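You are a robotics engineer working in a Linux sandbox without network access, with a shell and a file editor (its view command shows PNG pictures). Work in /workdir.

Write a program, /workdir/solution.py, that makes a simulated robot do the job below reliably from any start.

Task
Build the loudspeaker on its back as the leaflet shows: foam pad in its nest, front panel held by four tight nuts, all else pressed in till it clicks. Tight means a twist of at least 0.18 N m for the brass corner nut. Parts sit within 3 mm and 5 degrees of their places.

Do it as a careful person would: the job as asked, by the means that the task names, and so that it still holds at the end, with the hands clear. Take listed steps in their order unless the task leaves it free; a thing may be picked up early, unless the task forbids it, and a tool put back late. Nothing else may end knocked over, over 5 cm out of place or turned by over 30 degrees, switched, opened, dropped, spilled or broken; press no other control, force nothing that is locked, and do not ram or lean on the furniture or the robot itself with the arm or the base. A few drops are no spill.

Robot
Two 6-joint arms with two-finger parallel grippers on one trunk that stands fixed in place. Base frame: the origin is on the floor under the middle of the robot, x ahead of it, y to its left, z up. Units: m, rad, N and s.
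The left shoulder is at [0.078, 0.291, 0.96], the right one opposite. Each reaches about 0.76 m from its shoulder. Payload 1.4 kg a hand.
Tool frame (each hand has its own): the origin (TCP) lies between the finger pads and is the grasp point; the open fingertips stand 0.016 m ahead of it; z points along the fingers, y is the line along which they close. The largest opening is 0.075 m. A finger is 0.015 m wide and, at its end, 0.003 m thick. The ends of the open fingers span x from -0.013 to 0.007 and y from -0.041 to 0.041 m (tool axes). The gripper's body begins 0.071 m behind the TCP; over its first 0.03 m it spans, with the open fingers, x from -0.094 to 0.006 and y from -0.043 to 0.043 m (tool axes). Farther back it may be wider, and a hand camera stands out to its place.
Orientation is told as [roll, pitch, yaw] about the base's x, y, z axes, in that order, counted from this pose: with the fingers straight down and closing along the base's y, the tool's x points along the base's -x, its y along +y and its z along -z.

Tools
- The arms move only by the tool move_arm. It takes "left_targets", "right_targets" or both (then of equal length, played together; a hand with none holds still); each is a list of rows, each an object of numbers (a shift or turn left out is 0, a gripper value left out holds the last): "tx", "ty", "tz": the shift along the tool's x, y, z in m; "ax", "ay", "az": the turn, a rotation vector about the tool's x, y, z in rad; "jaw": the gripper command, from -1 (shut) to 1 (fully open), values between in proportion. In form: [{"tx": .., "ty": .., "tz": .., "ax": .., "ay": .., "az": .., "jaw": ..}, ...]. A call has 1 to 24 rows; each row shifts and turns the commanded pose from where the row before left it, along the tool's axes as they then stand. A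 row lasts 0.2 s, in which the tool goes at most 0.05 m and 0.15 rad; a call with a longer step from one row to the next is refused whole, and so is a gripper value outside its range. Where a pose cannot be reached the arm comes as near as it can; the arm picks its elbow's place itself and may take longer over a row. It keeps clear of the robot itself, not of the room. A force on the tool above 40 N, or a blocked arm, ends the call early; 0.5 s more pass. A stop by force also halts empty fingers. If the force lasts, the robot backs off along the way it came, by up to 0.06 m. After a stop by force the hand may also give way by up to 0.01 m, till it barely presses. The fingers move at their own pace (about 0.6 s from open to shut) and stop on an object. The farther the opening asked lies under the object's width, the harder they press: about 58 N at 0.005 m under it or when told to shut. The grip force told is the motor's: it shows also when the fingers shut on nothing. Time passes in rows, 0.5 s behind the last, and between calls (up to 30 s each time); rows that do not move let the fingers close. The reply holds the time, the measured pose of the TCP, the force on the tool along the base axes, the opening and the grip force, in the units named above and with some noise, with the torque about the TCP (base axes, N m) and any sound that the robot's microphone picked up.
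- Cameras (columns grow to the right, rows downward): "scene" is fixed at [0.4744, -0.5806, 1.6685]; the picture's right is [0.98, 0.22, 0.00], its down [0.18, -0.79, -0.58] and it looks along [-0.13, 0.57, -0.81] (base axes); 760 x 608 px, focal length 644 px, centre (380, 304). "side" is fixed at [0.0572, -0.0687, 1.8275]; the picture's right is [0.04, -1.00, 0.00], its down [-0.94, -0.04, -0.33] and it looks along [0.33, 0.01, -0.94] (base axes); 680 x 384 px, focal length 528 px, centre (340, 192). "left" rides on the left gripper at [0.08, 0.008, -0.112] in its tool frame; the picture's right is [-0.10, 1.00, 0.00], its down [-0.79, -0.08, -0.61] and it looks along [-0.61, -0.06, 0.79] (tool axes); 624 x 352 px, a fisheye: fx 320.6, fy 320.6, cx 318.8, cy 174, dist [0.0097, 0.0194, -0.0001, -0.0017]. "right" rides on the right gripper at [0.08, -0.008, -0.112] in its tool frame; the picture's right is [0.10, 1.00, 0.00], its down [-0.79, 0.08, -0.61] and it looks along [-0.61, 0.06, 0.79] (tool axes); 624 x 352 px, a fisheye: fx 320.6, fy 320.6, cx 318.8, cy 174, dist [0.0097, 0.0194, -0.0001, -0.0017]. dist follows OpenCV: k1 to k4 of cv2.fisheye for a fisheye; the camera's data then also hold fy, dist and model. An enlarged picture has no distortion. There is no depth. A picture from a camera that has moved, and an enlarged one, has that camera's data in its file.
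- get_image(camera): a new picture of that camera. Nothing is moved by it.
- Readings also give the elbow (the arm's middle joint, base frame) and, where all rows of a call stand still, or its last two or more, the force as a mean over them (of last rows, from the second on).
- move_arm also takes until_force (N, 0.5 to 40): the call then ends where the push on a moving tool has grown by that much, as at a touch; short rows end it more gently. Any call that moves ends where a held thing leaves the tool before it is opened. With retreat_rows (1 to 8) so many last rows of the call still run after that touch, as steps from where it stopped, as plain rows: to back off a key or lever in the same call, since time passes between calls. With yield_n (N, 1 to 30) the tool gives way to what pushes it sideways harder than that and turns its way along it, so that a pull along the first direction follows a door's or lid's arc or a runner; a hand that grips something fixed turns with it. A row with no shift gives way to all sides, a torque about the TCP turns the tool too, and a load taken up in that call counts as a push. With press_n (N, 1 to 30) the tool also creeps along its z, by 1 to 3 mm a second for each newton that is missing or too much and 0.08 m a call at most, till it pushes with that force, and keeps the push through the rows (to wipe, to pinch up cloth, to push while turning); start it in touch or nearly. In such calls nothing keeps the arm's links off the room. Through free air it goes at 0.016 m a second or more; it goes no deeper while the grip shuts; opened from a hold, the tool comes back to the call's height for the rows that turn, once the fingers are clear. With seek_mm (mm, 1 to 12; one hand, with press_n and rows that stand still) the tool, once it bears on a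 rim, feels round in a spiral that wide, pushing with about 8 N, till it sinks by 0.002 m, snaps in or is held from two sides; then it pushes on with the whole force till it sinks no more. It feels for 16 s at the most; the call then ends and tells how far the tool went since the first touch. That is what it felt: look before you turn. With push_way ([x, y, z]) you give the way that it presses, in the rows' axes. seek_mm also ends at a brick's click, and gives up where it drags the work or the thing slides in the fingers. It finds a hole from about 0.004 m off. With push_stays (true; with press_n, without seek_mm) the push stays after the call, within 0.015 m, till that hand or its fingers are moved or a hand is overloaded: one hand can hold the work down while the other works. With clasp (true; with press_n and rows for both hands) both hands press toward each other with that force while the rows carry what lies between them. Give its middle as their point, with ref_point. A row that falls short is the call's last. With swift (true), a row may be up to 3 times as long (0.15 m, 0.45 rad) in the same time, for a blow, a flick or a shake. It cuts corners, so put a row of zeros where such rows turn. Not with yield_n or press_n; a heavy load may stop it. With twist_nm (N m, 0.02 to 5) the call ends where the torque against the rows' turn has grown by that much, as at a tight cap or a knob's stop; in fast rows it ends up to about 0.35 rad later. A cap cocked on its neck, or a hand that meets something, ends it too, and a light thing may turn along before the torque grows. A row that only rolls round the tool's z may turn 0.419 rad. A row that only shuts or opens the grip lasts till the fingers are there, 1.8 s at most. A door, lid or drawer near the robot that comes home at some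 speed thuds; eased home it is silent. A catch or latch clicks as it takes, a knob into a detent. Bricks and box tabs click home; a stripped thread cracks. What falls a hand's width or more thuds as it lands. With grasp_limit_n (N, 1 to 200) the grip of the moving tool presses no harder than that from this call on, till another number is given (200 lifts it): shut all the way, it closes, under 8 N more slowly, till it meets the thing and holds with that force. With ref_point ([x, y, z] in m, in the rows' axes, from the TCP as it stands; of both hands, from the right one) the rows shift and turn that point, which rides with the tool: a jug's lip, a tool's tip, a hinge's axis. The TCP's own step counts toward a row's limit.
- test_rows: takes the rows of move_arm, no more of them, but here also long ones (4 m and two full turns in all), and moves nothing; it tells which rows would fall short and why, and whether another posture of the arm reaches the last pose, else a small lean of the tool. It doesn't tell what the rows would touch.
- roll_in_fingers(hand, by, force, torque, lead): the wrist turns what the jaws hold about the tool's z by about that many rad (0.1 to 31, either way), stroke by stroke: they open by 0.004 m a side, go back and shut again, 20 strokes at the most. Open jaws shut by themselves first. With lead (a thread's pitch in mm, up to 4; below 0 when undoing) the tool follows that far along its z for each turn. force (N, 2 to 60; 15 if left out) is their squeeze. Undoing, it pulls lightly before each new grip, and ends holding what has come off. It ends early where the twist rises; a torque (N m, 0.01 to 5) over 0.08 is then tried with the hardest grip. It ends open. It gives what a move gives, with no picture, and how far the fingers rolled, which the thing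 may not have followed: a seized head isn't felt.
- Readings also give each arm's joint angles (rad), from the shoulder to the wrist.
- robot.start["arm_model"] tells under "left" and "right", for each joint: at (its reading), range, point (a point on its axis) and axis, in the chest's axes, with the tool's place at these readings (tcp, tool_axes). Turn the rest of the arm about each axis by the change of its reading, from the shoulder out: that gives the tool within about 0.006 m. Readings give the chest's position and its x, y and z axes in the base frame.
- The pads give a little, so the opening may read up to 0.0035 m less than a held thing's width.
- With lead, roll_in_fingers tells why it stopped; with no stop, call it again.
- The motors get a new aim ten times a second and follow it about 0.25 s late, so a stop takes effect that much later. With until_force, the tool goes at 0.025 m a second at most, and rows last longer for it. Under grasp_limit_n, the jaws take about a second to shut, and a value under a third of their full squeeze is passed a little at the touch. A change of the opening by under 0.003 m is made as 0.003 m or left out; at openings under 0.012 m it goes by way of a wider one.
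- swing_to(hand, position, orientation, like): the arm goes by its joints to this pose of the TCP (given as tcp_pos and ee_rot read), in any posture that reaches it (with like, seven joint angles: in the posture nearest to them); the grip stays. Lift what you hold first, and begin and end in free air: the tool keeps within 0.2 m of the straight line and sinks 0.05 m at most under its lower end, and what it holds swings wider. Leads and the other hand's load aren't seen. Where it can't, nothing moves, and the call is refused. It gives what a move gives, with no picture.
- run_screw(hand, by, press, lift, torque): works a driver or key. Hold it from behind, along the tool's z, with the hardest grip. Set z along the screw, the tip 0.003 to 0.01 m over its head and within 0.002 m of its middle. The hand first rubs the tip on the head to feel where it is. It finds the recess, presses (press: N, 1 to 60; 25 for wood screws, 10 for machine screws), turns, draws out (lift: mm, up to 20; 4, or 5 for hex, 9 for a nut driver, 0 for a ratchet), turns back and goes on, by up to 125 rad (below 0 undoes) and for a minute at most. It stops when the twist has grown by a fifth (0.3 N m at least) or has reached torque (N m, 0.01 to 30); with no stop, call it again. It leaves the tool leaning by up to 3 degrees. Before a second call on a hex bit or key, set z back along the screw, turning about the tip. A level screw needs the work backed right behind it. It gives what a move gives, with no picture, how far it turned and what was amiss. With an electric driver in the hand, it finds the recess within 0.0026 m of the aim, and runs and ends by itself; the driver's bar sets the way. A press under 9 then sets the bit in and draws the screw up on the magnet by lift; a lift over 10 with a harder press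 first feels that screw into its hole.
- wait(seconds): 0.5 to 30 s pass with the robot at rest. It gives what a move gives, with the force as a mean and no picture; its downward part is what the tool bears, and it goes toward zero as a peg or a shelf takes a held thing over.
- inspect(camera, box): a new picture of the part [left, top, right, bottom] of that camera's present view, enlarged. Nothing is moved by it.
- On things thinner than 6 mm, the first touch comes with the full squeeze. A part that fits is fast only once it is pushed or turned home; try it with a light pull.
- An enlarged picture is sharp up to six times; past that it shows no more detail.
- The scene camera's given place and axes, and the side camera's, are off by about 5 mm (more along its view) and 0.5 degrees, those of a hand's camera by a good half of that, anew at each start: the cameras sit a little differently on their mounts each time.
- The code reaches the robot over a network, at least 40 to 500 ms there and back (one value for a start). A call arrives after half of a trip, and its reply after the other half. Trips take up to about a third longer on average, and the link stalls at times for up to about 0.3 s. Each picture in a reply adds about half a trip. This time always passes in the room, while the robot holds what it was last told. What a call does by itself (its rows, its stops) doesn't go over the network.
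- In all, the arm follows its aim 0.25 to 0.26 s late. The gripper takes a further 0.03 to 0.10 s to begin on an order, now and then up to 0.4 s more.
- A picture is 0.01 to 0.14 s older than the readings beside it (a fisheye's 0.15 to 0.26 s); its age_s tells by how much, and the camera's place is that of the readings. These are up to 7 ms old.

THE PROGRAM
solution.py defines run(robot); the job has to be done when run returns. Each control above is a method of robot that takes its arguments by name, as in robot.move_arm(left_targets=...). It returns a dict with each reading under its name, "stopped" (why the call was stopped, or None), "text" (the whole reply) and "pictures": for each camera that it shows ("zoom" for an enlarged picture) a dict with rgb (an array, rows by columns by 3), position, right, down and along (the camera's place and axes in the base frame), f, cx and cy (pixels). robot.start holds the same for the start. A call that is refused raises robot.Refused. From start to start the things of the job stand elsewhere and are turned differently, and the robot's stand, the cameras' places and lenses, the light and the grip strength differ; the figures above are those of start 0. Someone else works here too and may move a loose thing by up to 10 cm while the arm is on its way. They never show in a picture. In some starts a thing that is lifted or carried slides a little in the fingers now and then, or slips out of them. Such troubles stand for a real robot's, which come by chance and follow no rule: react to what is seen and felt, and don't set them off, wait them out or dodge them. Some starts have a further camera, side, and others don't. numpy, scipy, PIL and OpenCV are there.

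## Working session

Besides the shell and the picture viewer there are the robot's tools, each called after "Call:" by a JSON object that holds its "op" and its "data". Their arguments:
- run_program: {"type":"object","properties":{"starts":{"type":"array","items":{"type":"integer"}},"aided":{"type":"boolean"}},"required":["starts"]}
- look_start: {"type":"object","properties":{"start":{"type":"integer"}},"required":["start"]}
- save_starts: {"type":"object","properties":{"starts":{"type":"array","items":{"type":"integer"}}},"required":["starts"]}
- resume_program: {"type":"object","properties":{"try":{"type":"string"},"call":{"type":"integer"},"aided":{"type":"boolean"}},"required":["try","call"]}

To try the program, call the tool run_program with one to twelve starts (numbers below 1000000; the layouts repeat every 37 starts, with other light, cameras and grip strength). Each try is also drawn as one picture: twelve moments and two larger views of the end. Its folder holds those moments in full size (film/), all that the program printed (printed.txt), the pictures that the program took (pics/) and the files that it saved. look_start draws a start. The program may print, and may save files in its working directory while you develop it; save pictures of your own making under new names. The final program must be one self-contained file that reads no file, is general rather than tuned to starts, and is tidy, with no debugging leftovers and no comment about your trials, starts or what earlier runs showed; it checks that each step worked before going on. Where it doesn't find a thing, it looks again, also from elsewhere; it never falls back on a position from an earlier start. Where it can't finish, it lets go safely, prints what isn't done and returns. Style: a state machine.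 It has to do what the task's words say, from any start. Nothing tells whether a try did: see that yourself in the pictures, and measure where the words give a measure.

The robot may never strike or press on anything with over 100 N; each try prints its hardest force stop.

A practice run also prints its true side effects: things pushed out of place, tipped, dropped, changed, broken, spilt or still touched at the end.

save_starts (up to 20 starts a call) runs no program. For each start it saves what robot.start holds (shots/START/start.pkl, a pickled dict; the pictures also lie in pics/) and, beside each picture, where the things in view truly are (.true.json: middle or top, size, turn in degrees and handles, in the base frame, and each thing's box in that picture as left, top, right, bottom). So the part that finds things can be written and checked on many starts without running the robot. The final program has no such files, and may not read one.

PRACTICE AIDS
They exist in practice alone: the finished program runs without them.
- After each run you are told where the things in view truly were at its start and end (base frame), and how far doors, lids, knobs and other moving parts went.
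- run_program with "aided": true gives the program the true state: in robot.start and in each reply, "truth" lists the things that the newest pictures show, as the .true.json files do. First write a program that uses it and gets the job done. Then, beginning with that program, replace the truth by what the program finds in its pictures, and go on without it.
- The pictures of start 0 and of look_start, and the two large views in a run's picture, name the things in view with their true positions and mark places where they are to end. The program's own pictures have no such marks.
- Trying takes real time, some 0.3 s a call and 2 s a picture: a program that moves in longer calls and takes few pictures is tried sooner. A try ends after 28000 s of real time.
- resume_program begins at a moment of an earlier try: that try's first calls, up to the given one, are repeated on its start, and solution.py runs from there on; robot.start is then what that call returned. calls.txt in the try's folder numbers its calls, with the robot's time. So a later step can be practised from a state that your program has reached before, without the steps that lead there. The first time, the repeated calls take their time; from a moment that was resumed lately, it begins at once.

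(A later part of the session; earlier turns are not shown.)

```bash
cd /workdir; cat src/55_find.py src/60_plan.py
```

```text
# ---------------------------------------------------------------- finding things in pictures

BINS, UNSEEN, OUTLINE_ERROR = 8, 0.25, 0.15 * MM
# Colours as log(red / green) and log(blue / green), with their spread.
GREY, BLUE, DARK_GREEN = (0.02, -0.03, 0.11), (-0.4, 0.55, 0.3), (-0.85, -0.6, 0.3)
BRASS, YELLOW, PALE_YELLOW = (0.17, -0.85, 0.28), (0.12, -0.9, 0.17), (0.07, -0.59, 0.12)
GLARE, WOOD, GROUND = (0.02, -0.2, 0.14), (0.25, -0.5, 0.25), [(-0.27, -0.28, 0.12), (0.42, -0.65, 0.2)]
# What a part shows, however it is turned: rings (radius and height in mm) and the colours to be seen there.
LOOKS = {"crossover": [(19, 4, [DARK_GREEN, GREY]), (10, 4, [DARK_GREEN, GREY]), (26, 4, [DARK_GREEN])],
         "capacitor": [(3, 8, [BLUE])], "foam": [(17, 22, [PALE_YELLOW])], "panel": [(60, 23, [GREY])],
         "nut": [(7, 10, [BRASS, PALE_YELLOW, GLARE])], "tube": [(7, 14, [GREY])], "tweeter": [(16, 20, [GREY])],
         "woofer": [(25, 42, [YELLOW]), (45, 44, [GREY])], "ring": [(46.5, 8, [GREY])],
         "cabinet": [(45, 10, [WOOD, GREY])]}


def hue(rgb):
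    rgb = rgb.astype(np.float32) + 6
    return np.log(rgb[..., [0, 2]] / rgb[..., [1]])


def edge_field(view):
    """For each direction and pixel: how plainly an edge with that normal passes within a pixel."""
    image = view.level(1)
    gx, gy = (cv2.Sobel(image, cv2.CV_32F, *order) / 4 for order in ((1, 0), (0, 1)))
    xx, yy, xy = (gx * gx).sum(2), (gy * gy).sum(2), (gx * gy).sum(2)
    contrast = (xx + yy) / (cv2.blur(np.linalg.norm(image, axis=2), (5, 5)) + 60) ** 2
    strength, angle = contrast / (contrast + 0.1 ** 2), np.arctan2(2 * xy, xx - yy) / 2
    field = np.array([strength * np.cos(angle - k * np.pi / BINS) ** 12 for k in range(BINS)], np.float32)
    for layer in field:
        layer[:] = np.maximum(layer - cv2.blur(layer, (9, 9)) / 2, 0)
        layer[:] = cv2.GaussianBlur(cv2.dilate(layer, np.ones((3, 3))), (0, 0), 1)
    field[:, view.free == 0] = field[:, [0, -1]] = field[:, :, [0, -1]] = UNSEEN
    return field


def agreement(view, field, parts, offsets, blockers=(), spacing=5):
    """How well the parts' outlines lie on edges, for each offset of the parts."""
    points, tangents = outlines(view, parts, spacing)
    seen = clear_of(view.eye, points, parts, blockers)
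    if seen.sum() < 8:
        return np.full(len(offsets), UNSEEN)
    points, tangents = points[seen], tangents[seen]
    dx, dy = (view.project(points + 1e-4 * tangents) - view.project(points)).T
    bins = np.round(np.arctan2(dx, -dy) / np.pi * BINS).astype(int) % BINS
    a, b = (((points - view.eye) @ view.T[:3, :3]).T.astype(np.float32), (offsets @ view.T[:3, :3]).T.astype(np.float32))
    scale = np.float32(view.f) / np.maximum(a[2] + b[2][:, None], 0.01)
    u, v = (np.clip((a[k] + b[k][:, None]) * scale + np.float32(view.centre[k] + 0.5), 0, field.shape[2 - k] - 1).astype(int)
            for k in (0, 1))
    return field[bins, v, u].mean(1)


def find_board(views, kinds, tilt):
    """The pose of the board with the cabinet and the panel on it, and how well it fits the best view."""
    def parts(T):
        return [(board_shape(), T), (kinds["cabinet"].shape, T), (kinds["panel"].shape, T @ shift(np.array(PANEL_REST) * MM))]

    middle, best = np.array([0.43, 0, 0.77]), (0.0, None)
    offsets = grid(np.arange(-0.2, 0.2, 0.01), np.arange(-0.22, 0.22, 0.01), (-0.04, -0.02, 0, 0.02, 0.04))
    for view in views:
        small = view.cut(middle, 0.7, 0.005)
        field = edge_field(small)
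        turned = [shift(middle) @ spin(yaw * DEG) for yaw in range(-24, 25, 3)]
        worth = np.array([agreement(small, field, parts(T), offsets, spacing=6) for T in turned])
        for _ in range(3):
            i, j = np.unravel_index(worth.argmax(), worth.shape)
            worth[:, np.linalg.norm(offsets - offsets[j], axis=1) < 0.045] = 0
            T = shift(offsets[j]) @ turned[i]
            found = fit([view], parts(T), T[:3, 3], spreads(np.diag([0.008, 0.008, 0.015]), np.diag([tilt, tilt, 0.03])))
            T = found.move @ T
            if found.count > 100 and found.score > best[0]:
                best = found.score, shift(T[:3, 3]) @ spin(yaw_of(T))
        view.blurred.clear()
    return best


def likeness(views, kind, spots, blockers, on_board, on_panel):
    """For each spot: how plainly the views show the part's colours there, and the board, table or pale panel round about."""
    total, seen, rings = np.zeros(len(spots)), np.full(len(spots), 0.5), LOOKS[kind.name]
    for view in views:
        index = np.flatnonzero(unhidden(view, spots + rings[0][1] * MM * Z, [], blockers))
        image = cv2.GaussianBlur(view.rgb, (0, 0), 1)
        colours, light = hue(image), np.log(image.mean(2) + 6)
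        if on_board[index].sum() > 200:
            cast = np.median(sampled(colours, view.project(spots[index[on_board[index]]])[None])[0], 0) - GROUND[0][:2]
            colours -= cast * (np.abs(cast).max() < 0.22)

        def like(hues):
            return np.max([np.exp(-0.5 * ((colours - np.float32(h[:2])) ** 2).sum(2) / h[2] ** 2) for h in hues], 0)

        def ring(radius, height):
            pixels = view.project(spots[index, None] + (radius * around(8) + height * Z) * MM)
            return tuple(np.moveaxis(np.clip(pixels[..., ::-1] + 0.5, 0, np.array(light.shape) - 1).astype(int), -1, 0))

        likes, inner, outer = [like(hues) for _, _, hues in rings], ring(*rings[0][:2]), ring(kind.reach / MM + 16, 0)
        own = np.prod([some[ring(*r[:2])].mean(1) for some, r in zip(likes, rings)], 0) ** (1 / len(rings))
        darker = np.clip((np.median(light[outer], 1) - np.median(light[inner], 1)) / 0.5, 0, 0.6)
        apart = np.maximum(own - 0.7 * np.median(likes[0][outer], 1), 0) * np.minimum(like(GROUND)[outer].mean(1) / 0.5, 1)
        total[index] += np.where(on_panel[index], own * darker, apart)
        seen[index] += 1
    return total / seen


def rests(kind, how):
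    """The poses, about its middle, in which a part may rest: level, tilted by something under it, or tumbled."""
    count = int(2 * np.pi * kind.size / 0.006)
    yaws = spin(np.arange(count) * 2 * np.pi / count)
    standing = yaws[:count // kind.turns + 1] if kind.turns else yaws[:1]
    if how == "tumbled":
        poses, tilts = [], kind.tumbles
    elif how == "tilted":
        angles = (18,) if kind.name in ("crossover", "foam") else (18, 38)
        poses = [pose(turn(axis * angle * DEG)) @ T for axis in around(8) for angle in angles for T in standing]
        tilts = [Y * (kind.lying + angle * DEG) for angle in (-18, 18) if kind.lying]
    else:
        poses, tilts = list(standing) + [pose(turn(X * np.pi))] * (kind.name == "tube"), [Y * kind.lying] * bool(kind.lying)
    return [T @ shift(-kind.middle) for T in poses + [T @ pose(turn(tilt)) for T in yaws for tilt in tilts]]


Sighting = namedtuple("Sighting", "T score")


def refine(views, kind, T, blockers, size, lift=0.0007, tilt=0.01):
    """Fits a part near a pose, within about these spreads."""
    middle = moved(T, kind.middle)
    twists = spreads(np.diag([size, size, lift]), np.diag([tilt, tilt, min(size / kind.reach, 0.15)]))
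    found = fit([view.cut(middle, kind.size + 4 * size + 0.004) for view in views], [(kind.shape, T)], middle, twists, blockers)
    return Sighting(found.move @ T, min(found.score, 1.6 * found.weakest) if found.count > 20 else 0.0)


def track(view, thing, blockers, pivot, shifts, turns):
    """Fits a part that may have moved by these spreads (one in each row) or, if that fits plainly better, by more."""
    part = view.cut(thing.middle, thing.kind.size + 0.025)
    near, far = (fit([part], [thing.part], pivot, spreads(scale * shifts, scale * turns), blockers) for scale in (1, 4))
    found, scale = (far, 4) if far.score > near.score + 0.05 and far.count > 0.8 * near.count else (near, 1)
    # A part's apparent size tells its distance only roughly, so what was known before counts along the line of sight.
    sight, firmness = thing.middle - view.eye, np.linalg.inv(scale ** 2 * shifts.T @ shifts)
    step = moved(found.move, pivot) - pivot
    back = sight @ firmness @ step / (sight @ firmness @ sight + (thing.kind.size / OUTLINE_ERROR) ** 2)
    return Sighting(shift(-back * sight) @ found.move @ thing.T, found.score if found.count > 15 else 0.0)


def shows_blue(view, kind, T, blockers):
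    """Whether the capacitor's blue sleeve is to be seen at this pose."""
    points = moved(T, kind.middle + 0.87 * (kind.corners - kind.middle))
    blue = hue(sampled(view.level(1), view.project(points)[None]))[0, :, 1] > 0.08
    seen = unhidden(view, points, [], blockers)
    return (blue & seen).sum() >= 0.1 * seen.sum()


def silver_end(view, capacitor, blockers):
    """Evidence that the capacitor's top end is the silver one (above 0) or the plain blue one (below 0)."""
    evidence = 0.0
    for sign, z in ((1, 32), (-1, 0)):
        points = moved(capacitor.T, (np.vstack([2 * around(4), 4 * around(8)]) + z * Z) * MM)
        facing = sign * capacitor.T[:3, 2] @ unit(view.eye - points.mean(0))
        if facing > 0.5 and unhidden(view, points, [], blockers).mean() > 0.9:
            blue = np.median(hue(sampled(view.level(1), view.project(points)[None])) @ (-0.5, 1))
            evidence += sign * min(2.5 * (facing - 0.45), 1) * np.clip((0.07 - blue) / 0.12, -1, 1)
    return evidence


def locate(views, scene, kind, spot, blockers, hows, enough=0.6):
    """The best pose of a part that rests near a spot, however it is turned."""
    radius = min(0.009 + 0.3 * kind.size, 0.03)
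    small = [view.cut(spot + 0.015 * Z, kind.size + radius + 0.006, 0.0008) for view in views]
    fields = [edge_field(view) for view in small]
    steps = np.arange(-radius, radius + 1e-4, 0.002)
    offsets, best = grid(steps, steps), Sighting(None, 0.0)
    for how in (how for how in hows if how != "tumbled" or kind.tumbles):
        poses = [scene.dropped(kind, shift(spot) @ T, how == "tilted") for T in rests(kind, how)]
        worth = np.array([sum(agreement(view, field, [(kind.shape, T)], offsets, blockers)
                              for view, field in zip(small, fields)) for T in poses])
        for i in np.argsort(-worth.max(1))[:3]:
            T = scene.dropped(kind, shift(offsets[worth[i].argmax()]) @ poses[i], how == "tilted")
            found = [refine(views, kind, T, blockers, 0.002, 0.0015 if hows == ["level"] else 0.0007)]
            if hows != ["level"]:
                loose = refine(views, kind, found[0].T, blockers, 0.002, 0.004, 0.15)
                found.append(loose._replace(score=loose.score - 0.04))
            best = max(best, *found, key=lambda sighting: sighting.score)
        if best.score > enough:
            break
    return best


def best_views(views, spot, blockers, count):
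    """The views from different places that show most of the surroundings of a spot, the sharpest first."""
    points, chosen = spot + 0.012 * Z + 0.022 * around(8), []
    worth = [unhidden(view, points, [], blockers).mean() ** 3 * min(view.f / np.linalg.norm(view.eye - spot), 2000)
             * unit(view.eye - spot)[2] for view in views]
    for i in np.argsort(worth)[::-1]:
        if worth[i] > 100 and all(np.linalg.norm(views[i].eye - other.eye) > 0.03 for other in chosen):
            chosen.append(views[i])
    return chosen[:count]


def distinct(kind, sightings):
    """The sightings of different parts, the likeliest first."""
    kept = []
    for sighting in sorted(sightings, key=lambda s: -s.score):
        if all(np.linalg.norm(moved(sighting.T, kind.middle) - moved(other.T, kind.middle)) > 0.018 for other in kept):
            kept.append(sighting)
    return kept


def search(views, scene, kind, wanted, others):
    """Looks all over the table for so many parts of a kind; the likeliest come first."""
    blockers = [thing.part for thing in others]
    spots = moved(scene.board, grid(np.arange(-0.26, 0.27, 0.005), np.arange(-0.56, 0.56, 0.005)))
    spots[:, 2] = scene.ground(spots, kind)
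    relief = Relief(scene.board, blockers + [scene.leaflet])
    on_panel = (spots[:, 2] > scene.board[2, 3] + 0.02) & (kind is not scene.panel.kind)
    free = (relief.height(spots, 3) < spots[:, 2] + 0.003) & ~(on_panel & (relief.height(spots) < spots[:, 2] - 0.003))
    free &= ~scene.in_wood(spots, kind)
    spots, found = spots[free], []
    colour = likeness(views, kind, spots, blockers, np.abs(spots[:, 2] - scene.board[2, 3]) < 0.001, on_panel[free])
    unsearched = colour.copy()
    for _ in range(3 * wanted + 6):
        spot = spots[unsearched.argmax()]
        chosen = best_views(views, spot, blockers, 3)
        if unsearched.max() < max(0.06, 0.2 * colour.max()):
            break
        unsearched[np.linalg.norm(spots - spot, axis=1) < max(0.014, kind.reach / 2)] = 0
        T, score = locate(chosen, scene, kind, spot, blockers, ["level", "tilted", "tumbled"], 0.35) if chosen else (None, 0)
        if score > 0.25 and not scene.in_wood(moved(T, kind.middle), kind):
            off = np.linalg.norm((spots - moved(T, kind.middle))[:, :2], axis=1)
            unsearched[off < kind.size] = 0
            found.append(Sighting(T, (score + colour[off < 0.007].max(initial=0)) / 2))
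    return distinct(kind, found)


# ---------------------------------------------------------------- planning

SPARE_OPENINGS, ASKEW = (0.022, 0.011), np.array([0, 7, -7, 14, -14]) * DEG
REGRASP_COST, PICK_LIFT = 4.0, 0.042
Stand = namedtuple("Stand", "T opening")
Move = namedtuple("Move", "cost arm G width pick place")
Stroke = namedtuple("Stroke", "arm seat lean bank first middle last drift", defaults=(0, 0, 0, np.zeros((3, 3))))


def awkwardness(arm, relief, poses, opening, lift, floor=0.0015):
    """What it costs to have the hand at each pose: infinite where it cannot be, or cannot come straight down."""
    cost = np.full(len(poses), np.inf)
    allowed = poses[:, 2, 2] < -0.45
    for T in arm.barred:
        allowed &= ((np.linalg.norm((poses - T)[:, :3, 3], axis=1) > 0.05)
                    | (np.linalg.norm((poses - T)[:, :3, :3], axis=(1, 2)) > 0.5))
    index = np.flatnonzero(allowed)
    if len(index):
        room = np.minimum(*(arm.calibration.rough_joints(shift(0, 0, up) @ poses[index])[1] for up in (0, lift)))
        index, room = index[room > 0.04], room[room > 0.04]
    if len(index):
        clear, above = relief.clearance(poses[index], hand_points(opening))
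        lean = np.arccos(np.minimum(-poses[index, 2, 2], 1))
        blind = relief.clearance(poses[index], np.linspace(arm.eye, FINGERTIP, 20)[6:-3])[0] < 0.002
        cost[index] = np.where((clear > 0.0018) & (above > floor),
                               (0.005 / np.maximum(clear, 1e-4)) ** 2 + 0.1 / room + (lean / 0.6) ** 2 + 5 * blind, np.inf)
    return cost


def stands(arm, relief, kind, grasps, T, lift, askew=(0,)):
    """For each grasp of a part at T: the least cost, with the hand's pose and opening at that cost.

    The hand may stand askew to the part by one of these angles; the pads then turn the part as they shut.
    """
    pads = T @ kind.spins()[None] @ grasps.G[:, None] @ shift(PAD)
    poses = np.hstack([pose(turn(Z * angle) @ pads[..., :3, :3], pads[..., :3, 3]) for angle in askew]) @ shift(-PAD)
    cost, opening = np.full(poses.shape[:2], np.inf), np.zeros(poses.shape[:2])
    skew = np.hypot(poses[..., 2, 1], np.repeat(askew, pads.shape[1]))
    for width in np.unique(grasps.width):
        for extra, spare in enumerate(SPARE_OPENINGS):
            rows = (grasps.width == width)[:, None] & (skew < 0.4) & (cost > 1.5)
            wide = min(width + spare, MAX_OPENING)
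            now = awkwardness(arm, relief, poses[rows], wide, lift) + 0.6 * extra + (skew[rows] / 0.3) ** 2
            opening[rows] = np.where(now < cost[rows], wide, opening[rows])
            cost[rows] = np.minimum(now, cost[rows])
    best = np.arange(len(cost)), cost.argmin(1)
    return cost[best], poses[best], opening[best]


def route(arm, relief, goal, points):
    """Three legs of joint aims that lead to the goal: up, across and down, as low as is safe."""
    ends = arm.q, goal
    heights = [arm.calibration.true(q, STILL)[2, 3] for q in ends]
    for level in np.arange(min(heights), 1.14, 0.015):
        rises = [max(level - z, 0) for z in heights]
        tops = [arm.lifted(q, rise) for q, rise in zip(ends, rises)]
        line = np.linspace(*tops, 3 + int(np.abs(tops[1] - tops[0]).max() / 0.04))
        poses = np.array([arm.calibration.true(q, STILL) for q in line]) @ arm.grip_frame
        clear, above = relief.clearance(poses, points)
        far = np.linalg.norm(poses[-1, :3, 3] - poses[0, :3, 3]) + 0.1 * np.abs(tops[1] - tops[0]).max()
        if clear.min() > np.clip(0.25 * far, 0.004, 0.018) and above.min() > np.clip(0.6 * far, 0.004, 0.07):
            up, down = ([arm.lifted(q, rise * part) for part in (0, 0.25, 0.5, 0.75, 1)] if rise else []
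                        for q, rise in zip(ends, rises))
            return up[1:], [tops[1]], down[-2::-1]
    raise Trouble("no free way for the hand")


def viewpoint(scene, arms, point, far=1.0, facing=None):
    """An arm and a pose from which its camera shows a point well; with `facing`, from about that side."""
    R = leaning(*(grid(range(0, 360, 15), range(-10, 46, 9))[:, :2].T * DEG))
    poses = np.vstack([pose(R, point - R @ np.array(place) * far * MM)
                       for place in ((0, 0, 55), (15, 0, 80), (30, 0, 115), (30, 0, 160))])
    relief, blockers, options = scene.relief(), [scene.cabinet.part, scene.panel.part, scene.trunk], []
    for arm in arms:
        eyes = poses[:, :3, :3] @ arm.eye + poses[:, :3, 3]
        towards = unit(eyes - point)
        cost = (awkwardness(arm, relief, poses, MAX_OPENING, 0, 0.048) + 25 * np.linalg.norm(eyes - point, axis=1)
                + np.linalg.norm(arm.chain.base - point) + (-4 * towards[:, 2] if facing is None else -9 * towards @ facing))
        index = np.flatnonzero(np.isfinite(cost))
        index = index[relief.clearance(poses[index], hand_points(MAX_OPENING))[0] > 0.012]
        for i in index[np.argsort(cost[index])][:150]:
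            hidden = 1 - clear_of(eyes[i], point + 0.018 * around(6), [], blockers).mean()
            options.append((cost[i] + 12 * hidden, arm, poses[i]))
    if not options:
        raise NoWay("no place to look from")
    return min(options, key=lambda option: option[0])[1:]


def free_spots(scene, relief, arms, kind):
    """Level places with room to set a part down, a few handy ones for each arm and for both."""
    spots = moved(scene.board, grid(range(-130, 131, 10), range(-440, 451, 10)) * MM)
    spots[:, 2] = scene.ground(spots, scene.cabinet.kind)
    rings = np.vstack([r * around(12) for r in np.arange(0, 0.075, 0.008)])
    points = spots[:, None] + rings
    level = (np.abs(relief.height(points, 1) - spots[:, 2:]) < 0.002) & (points[..., 0] > scene.board[0, 3] - 0.155)
    free = np.where(level, 0.08, np.linalg.norm(rings, axis=1)).min(1)
    roomy = free > np.abs(kind.corners[:, :2]).max(0).min() + 0.008
    spots, free = spots[roomy], free[roomy]
    reach = np.array([np.linalg.norm((spots - arm.chain.base)[:, :2], axis=1) for arm in arms])
    chosen = []
    for worth in [free - 0.4 * np.abs(r - 0.33) for r in reach for _ in range(2)] + [0.5 * free - reach.max(0)] * 3:
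        for other in chosen:
            worth = np.where(np.linalg.norm(spots - other, axis=1) < 0.04, -np.inf, worth)
        if len(worth) and np.isfinite(worth.max()):
            chosen.append(spots[worth.argmax()])
    return chosen + [moved(scene.panel.T, np.array([40, 0, FACE - RIM]) * MM)] * (kind.name in ("crossover", "foam"))


def restings(scene, relief, kind, spots, tilts):
    """The poses in which a part has room on the spots, upright or with one of the tilts."""
    yaws = spin(np.arange(8) * 45 * DEG)
    poses = list(yaws[:8 // kind.turns] if kind.turns else yaws[:1])
    for tilt in tilts:
        T = pose(turn(tilt)) @ shift(-kind.middle)
        poses += list(yaws @ shift(-Z * moved(T, kind.corners)[:, 2].min()) @ T)
    placed = [(shift(spot) @ T, moved(T, kind.skin) + spot, spot[2]) for spot in spots for T in poses]
    return [T for T, skin, z in placed if relief.height(skin, 3).max() < z + 0.002 < scene.ground(skin, kind).min() + 0.004]


def plan_move(scene, arms, thing, seat):
    """The first move of the cheapest way to bring a part to its seat, and whether that move ends there.

    The part is set down in between if need be. Without a seat it is only put out of the way; after a fall, set upright.
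    The more often no way has been found, the less room the hand asks for where it takes the part.
    """
    kind, relief, crowded = thing.kind, scene.relief(thing), scene.relief()
    grasps, tilts = kind.grasps, [Y * kind.lying] * bool(kind.lying)
    if kind.tumbles and tilt_of(thing.T) > 50 * DEG:
        nearly_upright = 20 * DEG * np.unique(np.sign(kind.tumbles), axis=0)
        grasps, tilts, seat, crowded = kind.righting, [*kind.tumbles, *nearly_upright], None, scene.relief(thing)

    def table(T, up=PICK_LIFT, relief=relief, askew=(0,)):
        return [stands(arm, relief, kind, grasps, T, up, askew) for arm in arms]

    def best(a, b):
        options = []
        for arm, here, there in zip(arms, a, b):
            cost = here[0] + there[0] + grasps.cost
            g = cost.argmin()
            options.append(Move(cost[g], arm, grasps.G[g], grasps.width[g],
                                Stand(here[1][g], here[2][g]), Stand(there[1][g], there[2][g])))
        return min(options, key=lambda move: move.cost)

    crowded.leeway = np.clip(0.001 * (thing.failures - 1), 0, 0.003)
    start = table(thing.T, relief=crowded, askew=ASKEW if thing.failures and kind.lying else (0,))
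    total, first, final = np.inf, None, True
    if seat is not None:
        goal = table(shift(0, 0, kind.short) @ seat, kind.entry - kind.short + kind.hover)
        first = best(start, goal)
        total = first.cost
    if total > 3 * REGRASP_COST:
        places = restings(scene, relief, kind, free_spots(scene, crowded if seat is None else relief, arms, kind), tilts)
        upright = [T for T in places if T[2, 2] > 0.9]
        stops = [table(T) for T in upright]
        onward = [REGRASP_COST + (8 * tilt_of(T) if seat is None else best(stop, goal).cost) for T, stop in zip(upright, stops)]
        for attempt in range(4):
            for stop, rest in zip(stops, onward):
                move = best(start, stop)
                if move.cost + rest < total:
                    total, first, final = move.cost + rest, move, False
            if total < (5 + 2 * attempt) * REGRASP_COST or attempt == 3:
                break
            between = stops + [table(T) for T in places if attempt == 1 and T[2, 2] < 0.9]
            onward = [min((best(stop, later).cost + rest + REGRASP_COST for later, rest in zip(stops, onward)), default=np.inf)
                      for stop in between]
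            stops = between
    if not np.isfinite(total):
        raise NoWay(f"no way to take the {kind.name} to its place")
    return first, final


def pinched(thing, G, hand):
    """The pose that a part takes when the pads shut on it at the grasp G: square between them, and in their middle."""
    T, across = thing.T, hand[:3, 1]
    if thing.kind.turns:
        own = min((T @ thing.kind.spins() @ G), key=lambda grasp: np.linalg.norm(gap(grasp, hand)[3:]))
    else:
        own = T @ spin(np.arctan2(*(T[:3, :3].T @ across)[1::-1]) - np.pi / 2) @ G
    angle = wrap(heading_of(hand, 0) - heading_of(own, 0))
    return shift(own[:3, 3] + across * (across @ (hand - own)[:3, 3])) @ spin(angle) @ shift(-own[:3, 3]) @ T


def plan_press(scene, arms, thing):
    """An arm and the pose in which its fingertips stand on a part to press it home."""
    kind = thing.kind
    heading, lean = grid(range(0, 360, 10), range(0, 51, 5))[:, :2].T * DEG
    R, points = leaning(heading, lean), moved(thing.T, kind.press.point) + kind.press.ahead * leaning(heading, np.pi / 2)[..., 2]
    poses, relief = pose(R, points - R @ FINGERTIP), scene.relief(thing)
    costs = [awkwardness(arm, relief, poses, kind.press.opening, 0.02) for arm in arms]
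    arm, cost = min(zip(arms, costs), key=lambda option: option[1].min())
    if not np.isfinite(cost.min()):
        raise Trouble(f"no way to press the {kind.name}")
    return arm, poses[cost.argmin()]


def berth(scene, arms):
    """The place for the cabinet from which its far studs are in easy reach."""
    studs = moved(scene.board, np.c_[STUDS, np.zeros(4)] * MM)
    reach = np.min([np.linalg.norm((studs - arm.chain.base)[:, :2], axis=1) for arm in arms], 0).max()
    return moved(scene.board, -X * np.clip(reach - 0.515, 0, 0.08))


def in_the_way(scene, move):
    """The loose parts that the cabinet would run into on a move along its length."""
    swept = inv(shift(move / 2) @ scene.cabinet.T)
    half = np.array([0.112 + np.linalg.norm(move) / 2, 0.069])
    skins = {thing: moved(swept @ thing.T, thing.kind.skin) for thing in scene.things if not thing.seated}
    return [thing for thing, skin in skins.items() if skin[:, 2].min() < 0.005 and (np.abs(skin[:, :2]) < half).all(1).any()]


def plan_slide(scene, arms, move):
    """An arm, its stand astride the cabinet's near end, and the gap that the fingers leave there on each side."""
    x, z, width = (-94.5, FACE - 10, 31) if scene.panel.seated else (-104.7, RIM - 12, 10.4)
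    grasps, cabinet, options = pinches([(x, 0, z)], (90, -90), range(-30, 31, 5), width), scene.cabinet, []
    for arm in arms:
        cost, poses, openings = stands(arm, scene.relief(), cabinet.kind, grasps, cabinet.T, PICK_LIFT)
        cost += awkwardness(arm, scene.relief(*scene.assembly), shift(move) @ poses, openings.max(), PICK_LIFT) + grasps.cost
        options.append((cost.min(), arm, Stand(poses[cost.argmin()], openings[cost.argmin()])))
    cost, arm, stand = min(options, key=lambda option: option[0])
    if not np.isfinite(cost):
        raise NoWay("no way to slide the cabinet")
    return arm, stand, (stand.opening - width * MM) / 2


NUT_OPENING = 0.05


def drift_at(stroke, heading):
    """How much farther off the hand sees the nut at a heading than at the stroke's first."""
    return np.stack([np.interp(heading, (stroke.last, stroke.middle, stroke.first), axis) for axis in stroke.drift.T], -1)


def on_nut(stroke, base, heading):
    """The hand's pose at a nut whose underside has its middle at `base`."""
    R = leaning(heading, stroke.lean, stroke.bank)
    pad = np.array([np.interp(stroke.lean, (0, 0.7), (0, 1.5)), 0, 11]) * MM
    tips = FINGERTIP - pad + np.outer((1, -1), Y) * 0.014
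    return pose(R, base + drift_at(stroke, heading) + Z * (0.003 - (R[..., 2, :] @ tips.T).min()) - R @ pad)


def nut_arc(stroke, base, first, last, hop=0.0):
    """Poses of the hand round a nut, one for each row, rising by `hop` in between."""
    parts = np.linspace(0, 1, 2 + int(abs(last - first) / np.interp(stroke.lean, (0, 0.6), (14 * DEG, 10 * DEG))))
    return shift(np.outer(hop * np.sin(np.pi * parts), Z)) @ on_nut(stroke, base, first + (last - first) * parts)


def plan_stroke(scene, arms, nut, seat):
    """The arm, the slant of the hand and the range of headings that turn a nut farthest at one go."""
    relief, options = scene.relief(nut), []
    for arm in arms:
        towards = seat[:3, 3] - arm.chain.base
        headings = np.arctan2(towards[1], towards[0]) + np.arange(150, -151, -5) * DEG
        for lean, bank, _ in grid(range(0, 46, 5), (0, -10, 10)):
            stroke = Stroke(arm, seat[:3, 3], lean * DEG, bank * DEG)
            poses = on_nut(stroke, seat[:3, 3], headings)
            fine = np.isfinite(awkwardness(arm, relief, poses, NUT_OPENING, 0.015, 0))
            fine &= arm.calibration.rough_joints(poses)[1] > 0.1
            bounds = np.flatnonzero(np.diff(np.r_[0, fine, 0])).reshape(-1, 2)
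            for first, end in bounds:
                span = min(headings[first] - headings[end - 1], 210 * DEG)
                middle = (headings[first] + headings[end - 1]) / 2
                options.append((span * (1 - lean / 130 - abs(bank) / 30),
                                stroke._replace(first=middle + span / 2, middle=middle, last=middle - span / 2)))
    worth, stroke = max(options, key=lambda option: option[0], default=(0, None))
    if worth < 10 * DEG:
        raise Trouble("no way to turn the nut")
    return stroke
```

```bash
cd /workdir; cat src/65_bench.py; cat src/30_models.py
```

```text
# ---------------------------------------------------------------- getting about and looking

PARKED = np.array([0.22, 0.52, 1.03])
# Where the left hand looks over the board from: mm from the board's middle, then heading, lean and bank in degrees.
OUTLOOKS = [(-60, 60, 200, -20, 5, 0), (0, 20, 150, 0, 25, 0), (-20, -40, 160, 10, 20, 10), (-130, 90, 140, 0, 10, 0),
            (10, 120, 150, -50, 30, 10), (-70, 170, 170, -60, 0, 0), (-70, 200, 160, -120, -12, 0),
            (-20, 270, 150, -75, 15, -15), (-110, 290, 190, 10, -10, 0), (-60, 400, 170, 20, -10, 0)]
SEARCH_ORDER = ("panel", "woofer", "ring", "foam", "crossover", "tweeter", "tube", "capacitor", "nut")
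SEEN = 0.3


class Bench:
    """Both arms, and what they know of the table."""

    def __init__(self, robot):
        self.link, self.kinds = Link(robot), make_kinds()
        self.arms = [Arm(self.link, side) for side in ("left", "right")]
        self.fixed = {name: self.fixed_view(picture) for name, picture in robot.start["pictures"].items()
                      if name not in ("left", "right")}
        self.scene, self.reviewed, self.arm, self.goal, self.mirages = None, None, self.arms[0], np.eye(4), []

    def go(self, arm, T, opening=None):
        """Takes a hand, with what it holds, to a pose by a free way."""
        self.arm, self.goal, goal = arm, T, arm.joints(T)
        if arm.calibration.rough_joints(T)[1] < 0:
            raise OutOfReach("a pose is out of the arm's reach")
        points = hand_points(max(arm.opening, opening or 0))
        if arm.held:
            points = np.vstack([points, moved(arm.H, arm.held.kind.skin)])
        up, across, down = route(arm, self.scene.relief(arm.held), goal, points) if self.scene else ([], [goal], [])
        if up:
            arm.follow(up, rest=0)
        if arm.adrift:
            arm.anchor()
        arm.follow(across, rest=0 if down else 2, opening=opening)
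        if down:
            arm.follow(down)

    def park(self, *arms):
        for arm in arms:
            place = PARKED * [1, arm.sign, 1]
            T = pose(leaning(np.arctan2(*(place - arm.chain.base)[1::-1]), 15 * DEG), place)
            if np.abs(arm.joints(T) - arm.q).max() > 0.15:
                self.go(arm, T)

    def travel(self, arm, T, opening=None):
        self.park(*(other for other in self.arms if other is not arm))
        self.go(arm, T, opening)

    def fixed_view(self, picture):
        view = View(picture)
        view.cover([hull for arm in self.arms for hull in arm.hulls()] + [hull for hull, _ in trunk_shape().hulls()])
        return view

    def find_board(self):
        """Finds the board with the fixed cameras or, failing that, with those of the hands."""
        self.scene = None
        self.park(*self.arms)
        views = [self.fixed_view(self.link("get_image", camera=name)["pictures"][name]) for name in self.fixed]
        score, board = find_board(views + list(self.fixed.values()), self.kinds, 0.007)
        for arm in self.arms:
            if score < 0.6:
                self.travel(arm, pose(leaning(-0.3 * arm.sign, 0), (0.38, 0.1 * arm.sign, 1.04)))
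                score, board = max((score, board), find_board([arm.look("wide")], self.kinds, 0.05), key=lambda x: x[0])
        if score < 0.4:
            raise Trouble("the work board is not to be seen")
        self.scene, self.reviewed = Scene(self.kinds, board), board

    def outlooks(self, arm):
        """Takes a hand over its half of the board, and yields a picture from each place."""
        relief = self.scene.relief()
        changes = grid((0, -30, 30, -60, 60), (0, 10, -10, 20), (0, 30))
        for x, y, z, heading, lean, bank in OUTLOOKS:
            places = (np.array([x, y * arm.sign, z]) + changes * [1, 0, 1]) * MM
            poses = self.scene.board @ pose(leaning(heading * arm.sign * DEG, (lean + changes[:, 1]) * DEG,
                                                    bank * arm.sign * DEG), places)
            cost = awkwardness(arm, relief, poses, MAX_OPENING, 0.02) + np.abs(changes) @ (0.03, 0.1, 0.03)
            if np.isfinite(cost.min()):
                try:
                    self.travel(arm, poses[cost.argmin()], MAX_OPENING)
                except OutOfReach:
                    arm.barred.append(self.goal)
                else:
                    yield arm.look("wide")

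    def calibrate(self):
        """Learns where each hand truly is by the board and the cabinet, and returns the pictures taken for it."""
        views, landmarks = [], self.scene.parts()
        for arm in self.arms:
            arm.calibration, arm.grip_frame, arm.finger_doubt = Calibration(arm.chain), np.eye(4), 6.0
            taken = [(view, arm.learn_from(view, landmarks)) for view in self.outlooks(arm)]
            if sum(good for _, good in taken) < 4:
                raise Trouble(f"the {arm.side} camera does not make out the cabinet")
            arm.find_fingers([view for view, _ in taken[:5]])
            views += [view for view, _ in taken]
        return views

    def find_trunk(self, views):
        """Finds the robot's own shelf in the views; the shoulders tell its place only within a centimetre."""
        T = shift(np.mean([arm.calibration.base_shift for arm in self.arms], 0))
        twists = spreads(np.diag([0.007, 0.003, 0.001]), [0.006 * Z])
        found = fit(views, [(trunk_shape(), T)], T[:3, 3], twists, self.scene.parts())
        self.scene.trunk = trunk_shape(), found.move @ T if found.score > SEEN else T

    def tiles(self):
        """Enlarged pictures of the table from those fixed cameras that show the cabinet."""
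        self.park(*self.arms)
        views, board = [], self.scene.board
        for name, whole in self.fixed.items():
            tiles = []
            for y in (-0.28, 0, 0.28):
                pixels = whole.project(moved(board, [0, y, 0]) + 0.21 * around(16))
                box = np.clip([pixels.min(0), pixels.max(0)], 0, whole.free.shape[::-1]).round().astype(int)
                if np.diff(box, axis=0).min() > 40:
                    tiles.append(self.fixed_view(self.link("inspect", camera=name, box=box.ravel().tolist())["pictures"]["zoom"]))
            found = fit(tiles, self.scene.parts(), board[:3, 3], spreads(np.eye(3) * 0.01, np.eye(3) * 0.01))
            for tile in tiles if found.score > 0.5 else ():
                tile.T, tile.blurred = inv(found.move) @ tile.T, {}
                views.append(tile)
        return views

    def views_round(self, point):
        """Pictures of the surroundings of a point from above, one from each side."""
        views = []
        for side in (Y, -Y):
            with suppress(NoWay):
                arm, T = viewpoint(self.scene, self.arms, point, 2.0, unit(Z + 0.4 * side))
                self.travel(arm, T, MAX_OPENING)
                views.append(arm.look("wide", at=point))
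        return views

    def has_gone(self, thing, views):
        """Whether the views show the place of a part without the part."""
        others = self.scene.parts(thing)
        chosen = best_views(views, self.scene.under(thing.middle, thing.kind), others, 3)
        return bool(chosen) and refine(chosen, thing.kind, thing.T, others, 0.002).score < 0.4

    def take_stock(self, views, wanted):
        """Looks for those of the wanted parts that the scene lacks, or that have gone from their places."""
        scene = self.scene
        gone = [thing for thing in scene.things if not thing.seated and self.has_gone(thing, views)]
        scene.things = [thing for thing in scene.things if thing not in gone]
        for name in SEARCH_ORDER:
            kind, missing = self.kinds[name], wanted.count(name) - len(scene.loose(name))
            if missing > 0:
                found = [sighting for sighting in search(views, scene, kind, missing, scene.things) if not any(
                    other is kind and np.linalg.norm(moved(sighting.T, kind.middle) - place) < 0.01
                    for other, place in self.mirages)]
                known = [thing for thing in gone if thing.kind is kind]
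                for T, _ in distinct(kind, found + [Sighting(thing.T, 0.4) for thing in known])[:missing]:
                    scene.add(next((thing for thing in known if thing.T is T), Thing(kind, T)))

    def face(self, thing, facing=None):
        """Brings a camera close to a part, and returns that arm."""
        arm, T = viewpoint(self.scene, self.arms, thing.middle, np.clip(thing.kind.size / 0.045, 1, 1.5), facing)
        self.travel(arm, T, MAX_OPENING)
        return arm

    def examine(self, thing, facing=None):
        """Finds the pose of a loose part from close by; tells whether the part is there."""
        scene, kind = self.scene, thing.kind
        try:
            view, others = self.face(thing, facing).look(kind.zoom, at=thing.middle), scene.parts(thing)
        except NoWay:
            return False
        found = refine([view], kind, thing.T, others, 0.003)
        if found.score < 0.6 or thing is not scene.panel:
            spot = scene.under(thing.middle, kind)
            heights = scene.relief(thing).height(spot + grid(*[np.linspace(-1, 1, 9) * (kind.size + 0.004)] * 2))
            hows = ["level"] if np.abs(heights - spot[2]).max() < 0.002 else ["level", "tilted"]
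            anew, tumbled = (locate([view], scene, kind, spot, others, some) for some in (hows, ["tumbled"]))
            anew = tumbled if tumbled.score > anew.score + 0.03 else anew
            found = anew if anew.score > found.score - 0.03 else found
        return self.note(thing, found, view)

    def note(self, thing, found, view):
        """Takes over a sighting of a part, if it is credible."""
        kind, others, blue = thing.kind, self.scene.parts(thing), thing.kind.name == "capacitor"
        if (found.score <= SEEN or self.scene.in_wood(moved(found.T, kind.middle), kind)
                or blue and not shows_blue(view, kind, found.T, others)):
            return False
        thing.update(found.T)
        if blue:
            thing.up += silver_end(view, thing, others)
        return True

    def sight_resting(self, arm, thing, lift=0.0005, tilt=0.008, perhaps=None):
        """Corrects the pose of a part from where the hand is, also trying another pose; tells whether the part is there."""
        view, guesses = arm.look(thing.kind.zoom, at=thing.middle), [thing] + [Thing(thing.kind, perhaps)] * (perhaps is not None)
        found = [track(view, guess, self.scene.parts(thing), guess.middle, np.diag([0.001, 0.001, lift]),
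                       np.diag([tilt, tilt, min(0.0012 / thing.kind.reach, 0.05)])) for guess in guesses]
        return self.note(thing, max(found, key=lambda sighting: sighting.score), view)

    def sight_held(self, arm):
        """Corrects the pose of the part in the fingers, where it may have slid."""
        thing, T = arm.held, arm.T
        thing.T = T @ arm.H
        if thing.kind.soft:
            return
        shifts = np.array([0.0003 * unit(np.cross(Z, T[:3, 1])), 0.0005 * T[:3, 1], 0.001 * Z])
        found = track(arm.look(thing.kind.zoom, at=thing.middle), thing, self.scene.parts(thing), T[:3, 3], shifts,
                      (T[:3, :3] * [0.01, 0.03, 0.01]).T)
        if found.score > 0.2:
            thing.update(found.T)
            arm.H = inv(T) @ thing.T

    def sight_stud(self, arm, seat):
        """The seat of a nut, moved to where its stud stands in the panel's wider hole."""
        view = arm.look("normal", at=moved(self.scene.cabinet.T, seat[:3, 3]))
        T = self.sight_cabinet(arm, moved(self.scene.cabinet.T, seat[:3, 3]), view)
        found = fit([view], [(stud_shape(), T @ seat)], moved(T, seat[:3, 3]), spreads(np.eye(3)[:2] * 0.0007), [arm.held.part])
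        return inv(T) @ found.move @ T @ seat if found.score > 0.35 else seat

    def sight_landing(self, arm, place):
        """How far from a place in the cabinet the held part has come down, and whether it was made out.

        One picture tells the height roughly and, if the part has come down at the place's height, the rest exactly.
        """
        thing, point = arm.held, moved(self.scene.cabinet.T, place)
        thing.T, view = arm.T @ arm.H, arm.look("normal", at=point)
        point, sight = moved(self.sight_cabinet(arm, point, view), place), thing.middle - view.eye
        height = thing.T[2, 3] - point[2]
        T = shift(-sight * height * sight[2] / (sight[2] ** 2 + (2 * thing.kind.size) ** 2)) @ thing.T
        found = refine([view], thing.kind, T, self.scene.parts(thing), 0.001, 1e-5, 0.02)
        return np.r_[((found.T if found.score > 0.2 else T)[:3, 3] - point)[:2], height], found.score > 0.25

    def review_cabinet(self):
        """Looks at the cabinet from an easy posture if it seems to have moved, for a stretched arm misjudges its place."""
        if np.linalg.norm((self.scene.cabinet.T - self.reviewed)[:3, 3]) > 0.006:
            point = moved(self.scene.cabinet.T, np.array([-60, 0, RIM]) * MM)
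            arm, T = viewpoint(self.scene, self.arms, point, 1.5)
            self.travel(arm, T, MAX_OPENING)
            self.reviewed = self.sight_cabinet(arm, point, arm.look("wide", at=point), 0.025)

    def sight_cabinet(self, arm, point, view=None, spread=0.01):
        """Finds the cabinet anew round a point of it, and returns its pose as this arm sees it."""
        scene, view = self.scene, view or arm.look("wide" if arm.held is self.scene.panel else "normal", at=point)
        parts, others = [thing.part for thing in scene.assembly], scene.parts(*scene.assembly)
        found = fit([view], parts, point, spreads(np.diag([0.002, 0.002, 0.001]), np.diag([0.004, 0.004, 0.01])), others)
        if found.score < 0.55:
            twists = spreads(np.diag([spread, spread, 0.002]), np.diag([0.005, 0.005, 5 * spread]))
            wider = fit_hard([view], parts, point, twists, others, 0.55, round(spread / MM))
            found = wider if wider.score > found.score + 0.05 else found
        if found.score < 0.35:
            self.reviewed = np.eye(4)
            raise Trouble("the cabinet is not where it was")
        T = found.move @ scene.cabinet.T
        scene.move_assembly(T)
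        return T


# ---------------------------------------------------------------- the things of the job (mm)

CORNERS = [(1, 1), (1, -1), (-1, -1), (-1, 1)]
BOARD_THICKNESS, FLOOR, RIM, FACE, STUD_TOP = 10.5, 10.0, 84.0, 93.0, 104.4
STUDS = [(97 * i, 57 * j) for i, j in CORNERS]
HOLES = [(-36, 0, 43), (70, 0, 16.5), (37, 44, 12.4), (37, -44, 12.4)]
BOARD_HALF, PANEL_REST = (150, 380), (0, 178, 14)


def board_shape():
    """The work board with its pegs and the rails under the panel; the origin is on its top."""
    s = Shape().rect((-146.7, -377), (146.7, 377), 0)
    for y in (-215, -270):
        s.cylinder(-28, y, 7, 0, 16)
    for x, half in ((-82, 62), (16, 62), (102, 32)):
        s.box((x - 5, PANEL_REST[1] - half, 0), (x + 5, PANEL_REST[1] + half, PANEL_REST[2]))
    return s


def leaflet_shape():
    """What the hands keep off behind the board, where the leaflet leans back."""
    s = Shape().box((270, -900, 0), (600, 900, 95))
    for x in range(153, 260, 15):
        s.box((x, -900, 0), (600, 160, np.clip(1.9 * (x - 140), 95, 275)))
    return s.box((270, -900, 0), (600, 160, 275))


def trunk_shape():
    s = Shape().box((-90, -430, 800), (165, 430, 860), "tb")
    for y in (-300, 300):
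        s.cylinder(60, y, 58, 860, 1050)
    return s


def cabinet_shape():
    s = Shape()
    s.rect((-109.8, -70), (109.8, 70), RIM).rect((-109.8, -70), (109.8, 70), 0).rect((-99.6, -59.6), (99.6, 59.6), RIM)
    s.box((-110, -70, 0), (110, 70, FLOOR)).circle(52, 16, FLOOR, 14.1).circle(52, -19, FLOOR, 7.6)
    for i in (1, -1):
        s.box((-109.8, 59.6 * i, 0), (109.8, 70 * i, RIM)).box((99.6 * i, -70, 0), (109.8 * i, 70, RIM))
    for i, j in CORNERS:
        s.line((109.8 * i, 70 * j, 0), (109.8 * i, 70 * j, RIM)).box((90 * i, 50 * j, 0), (100 * i, 60 * j, RIM))
        s.cylinder(97 * i, 57 * j, 2.8, RIM, STUD_TOP, "s")
        for grown in (0, 4):
            x, y, z = 52 + (22.8 + grown) * i, (35.7 + grown) * j, FLOOR + 6
            s.line((x, y, z), (x, 24.7 * j, z)).line((x, y, z), (52 + 11.8 * i, y, z))
    return s


def stud_shape():
    """The end of a stud that stands out of the panel."""
    return Shape().cylinder(0, 0, 2.8, 0, STUD_TOP - FACE - 0.9, "s").circle(0, 0, STUD_TOP - FACE, 1.9)


def panel_shape():
    holes = HOLES + [(x, y, 3.5) for x, y in STUDS]
    s = Shape().box((-110, -70, 0), (110, 70, FACE - RIM), "t", holes)
    for x, y, r in holes:
        s.circle(x, y, FACE - RIM, r)
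        if r > 10:
            s.circle(x, y, 0, r)
    return s


def crossover_shape():
    s = Shape().box((-22, -35, 0), (22, 35, 3.7), "tsb").box((-20, -31.6, 3.7), (-14.1, -2.1, 8.5), "t")
    s.cylinder(0, 16, 14.1, 26, 28, "tb").cylinder(0, 16, 13.5, 5.7, 26, "s").cylinder(0, 16, 14.1, 3.7, 5.7)
    return s.cylinder(0, -19, 11, 3.7, 10, "tTs", 8.5)


def capacitor_shape():
    return Shape().cylinder(0, 0, 8, 1, 31, "s").cylinder(0, 0, 7, 0, 32, "tb").circle(0, 0, 32.25, 6.05)


def foam_shape():
    return Shape().box((-40.2, -25, 2), (40.2, 25, 24.2), "tsb").box((-37, -22, 0), (37, 22, 26))


def nut_shape():
    return Shape().cylinder(0, 0, 11.2, 0, 11, "tsbT", 3.3)


def tube_shape():
    s = Shape().cylinder(0, 0, 10.9, 0, 1.5, "bB", 9.4).cylinder(0, 0, 12.05, 1.5, 30, "s", 9.5)
    return s.cylinder(0, 0, 15, 30, 39, "tsbT", 9.5)


def tweeter_shape():
    s = Shape().cylinder(0, 0, 15, 0, 16, "sb").cylinder(0, 0, 22, 16, 24.2, "tsb")
    return s.circle(0, 0, 25.4, 11).cylinder(0, 0, 7, 24.2, 31)


def woofer_shape():
    s = Shape().cylinder(0, 0, 25.7, 0, 14, "sb").cylinder(0, 0, 28, 14, 30).cylinder(0, 0, 40, 34, 41)
    s.cylinder(0, 0, 50, 41.3, 44.3, "tbT", 41).circle(0, 0, 42, 34.4)
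    return s.cylinder(0, 0, 11, 41.3, 55, "s").cylinder(0, 0, 7, 55, 64)


def ring_shape():
    return Shape().cylinder(0, 0, 51, 0, 9, "tbTB", 42)


# A finger's cut at several depths: tool z, x of its slanting edge, thickness.
FINGER = np.array([(16, -7.5, 3), (2, -17, 5), (-11, -28, 7), (-25, -43, 12.5), (-38, -57, 18), (-48, -76, 24),
                   (-55, -97, 28), (-72, -97, 30)])


def finger_shape():
    """The outline of the open fingers as their own camera sees it, in tool axes."""
    outline = np.array([(-39.3, 39.4, -22.3), (-23, 37.8, -7), (-12.8, 37.5, 5.2), (-6.2, 37.5, 13.4), (6.5, 37.5, 16),
                        (6.5, 40.5, 16), (7, 42.6, 2.1), (7.5, 44.5, -11.1), (7.5, 50.2, -25.4), (7.5, 55.9, -38.6)])
    s = Shape()
    for points in (outline, outline * [1, -1, 1]):
            s.line(a, b)
    return s


def hand_hulls(opening, spare):
    """Convex pieces that hold the fingers and the gripper's body, in tool axes, grown by `spare` mm."""
    pieces = [[(x, side * (opening * 500 + y), z + spare * (z > 15)) for z, back, thick in pair
               for x in (back - spare, 7.5 + spare) for y in (-spare, thick + spare)]
              for side in (1, -1) for pair in zip(FINGER, FINGER[1:])]
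    pieces.append([(x, y, z) for x in (-97, 10) for y in (-48, 48) for z in (-68 + spare, -100)])
    return [np.array(piece) * MM for piece in pieces]


def strip(corners, half):
    """Points no farther apart than a cabinet wall is thick, on a strip along corners (x, z) that reaches to y = +-half."""
    line = np.vstack([np.linspace(a, b, 1 + int(np.hypot(*np.subtract(a, b)) / 11), endpoint=False)
                      for a, b in zip(corners, corners[1:])] + [corners[-1]])
    return [(x, y, z) for x, z in line for y in np.linspace(-half, half, 2 + half // 7)]


def hand_points(opening):
    """Points all over the hand and its camera, closest together at the fingertips, in tool axes."""
    points = []
    for z in (16, 12, 7, 1, -6, -14, -23, -34, -46, -55):
        back, thick = (np.interp(-z, -FINGER[:, 0], FINGER[:, k]) for k in (1, 2))
        xs = np.linspace(back, 7, 3 + int(-back / 15))
        ys = (0, thick) if thick < 12 else (0, thick / 2, thick)
        points += [(x, side * (opening * 500 + y), z) for x in xs for y in ys for side in (1, -1)]
    points += strip([(-96, -103), (-96, -69), (10, -69), (10, -103)], 45) + strip([(15, -118), (56, -118)], 14)
    points += strip([(66, -117), (91, -100), (110, -126), (86, -145)], 24)
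    points += [p + (-44, 0, z) for p in 42 * around(8) for z in (-135, -175, -215)]
    return np.array(points) * MM
```

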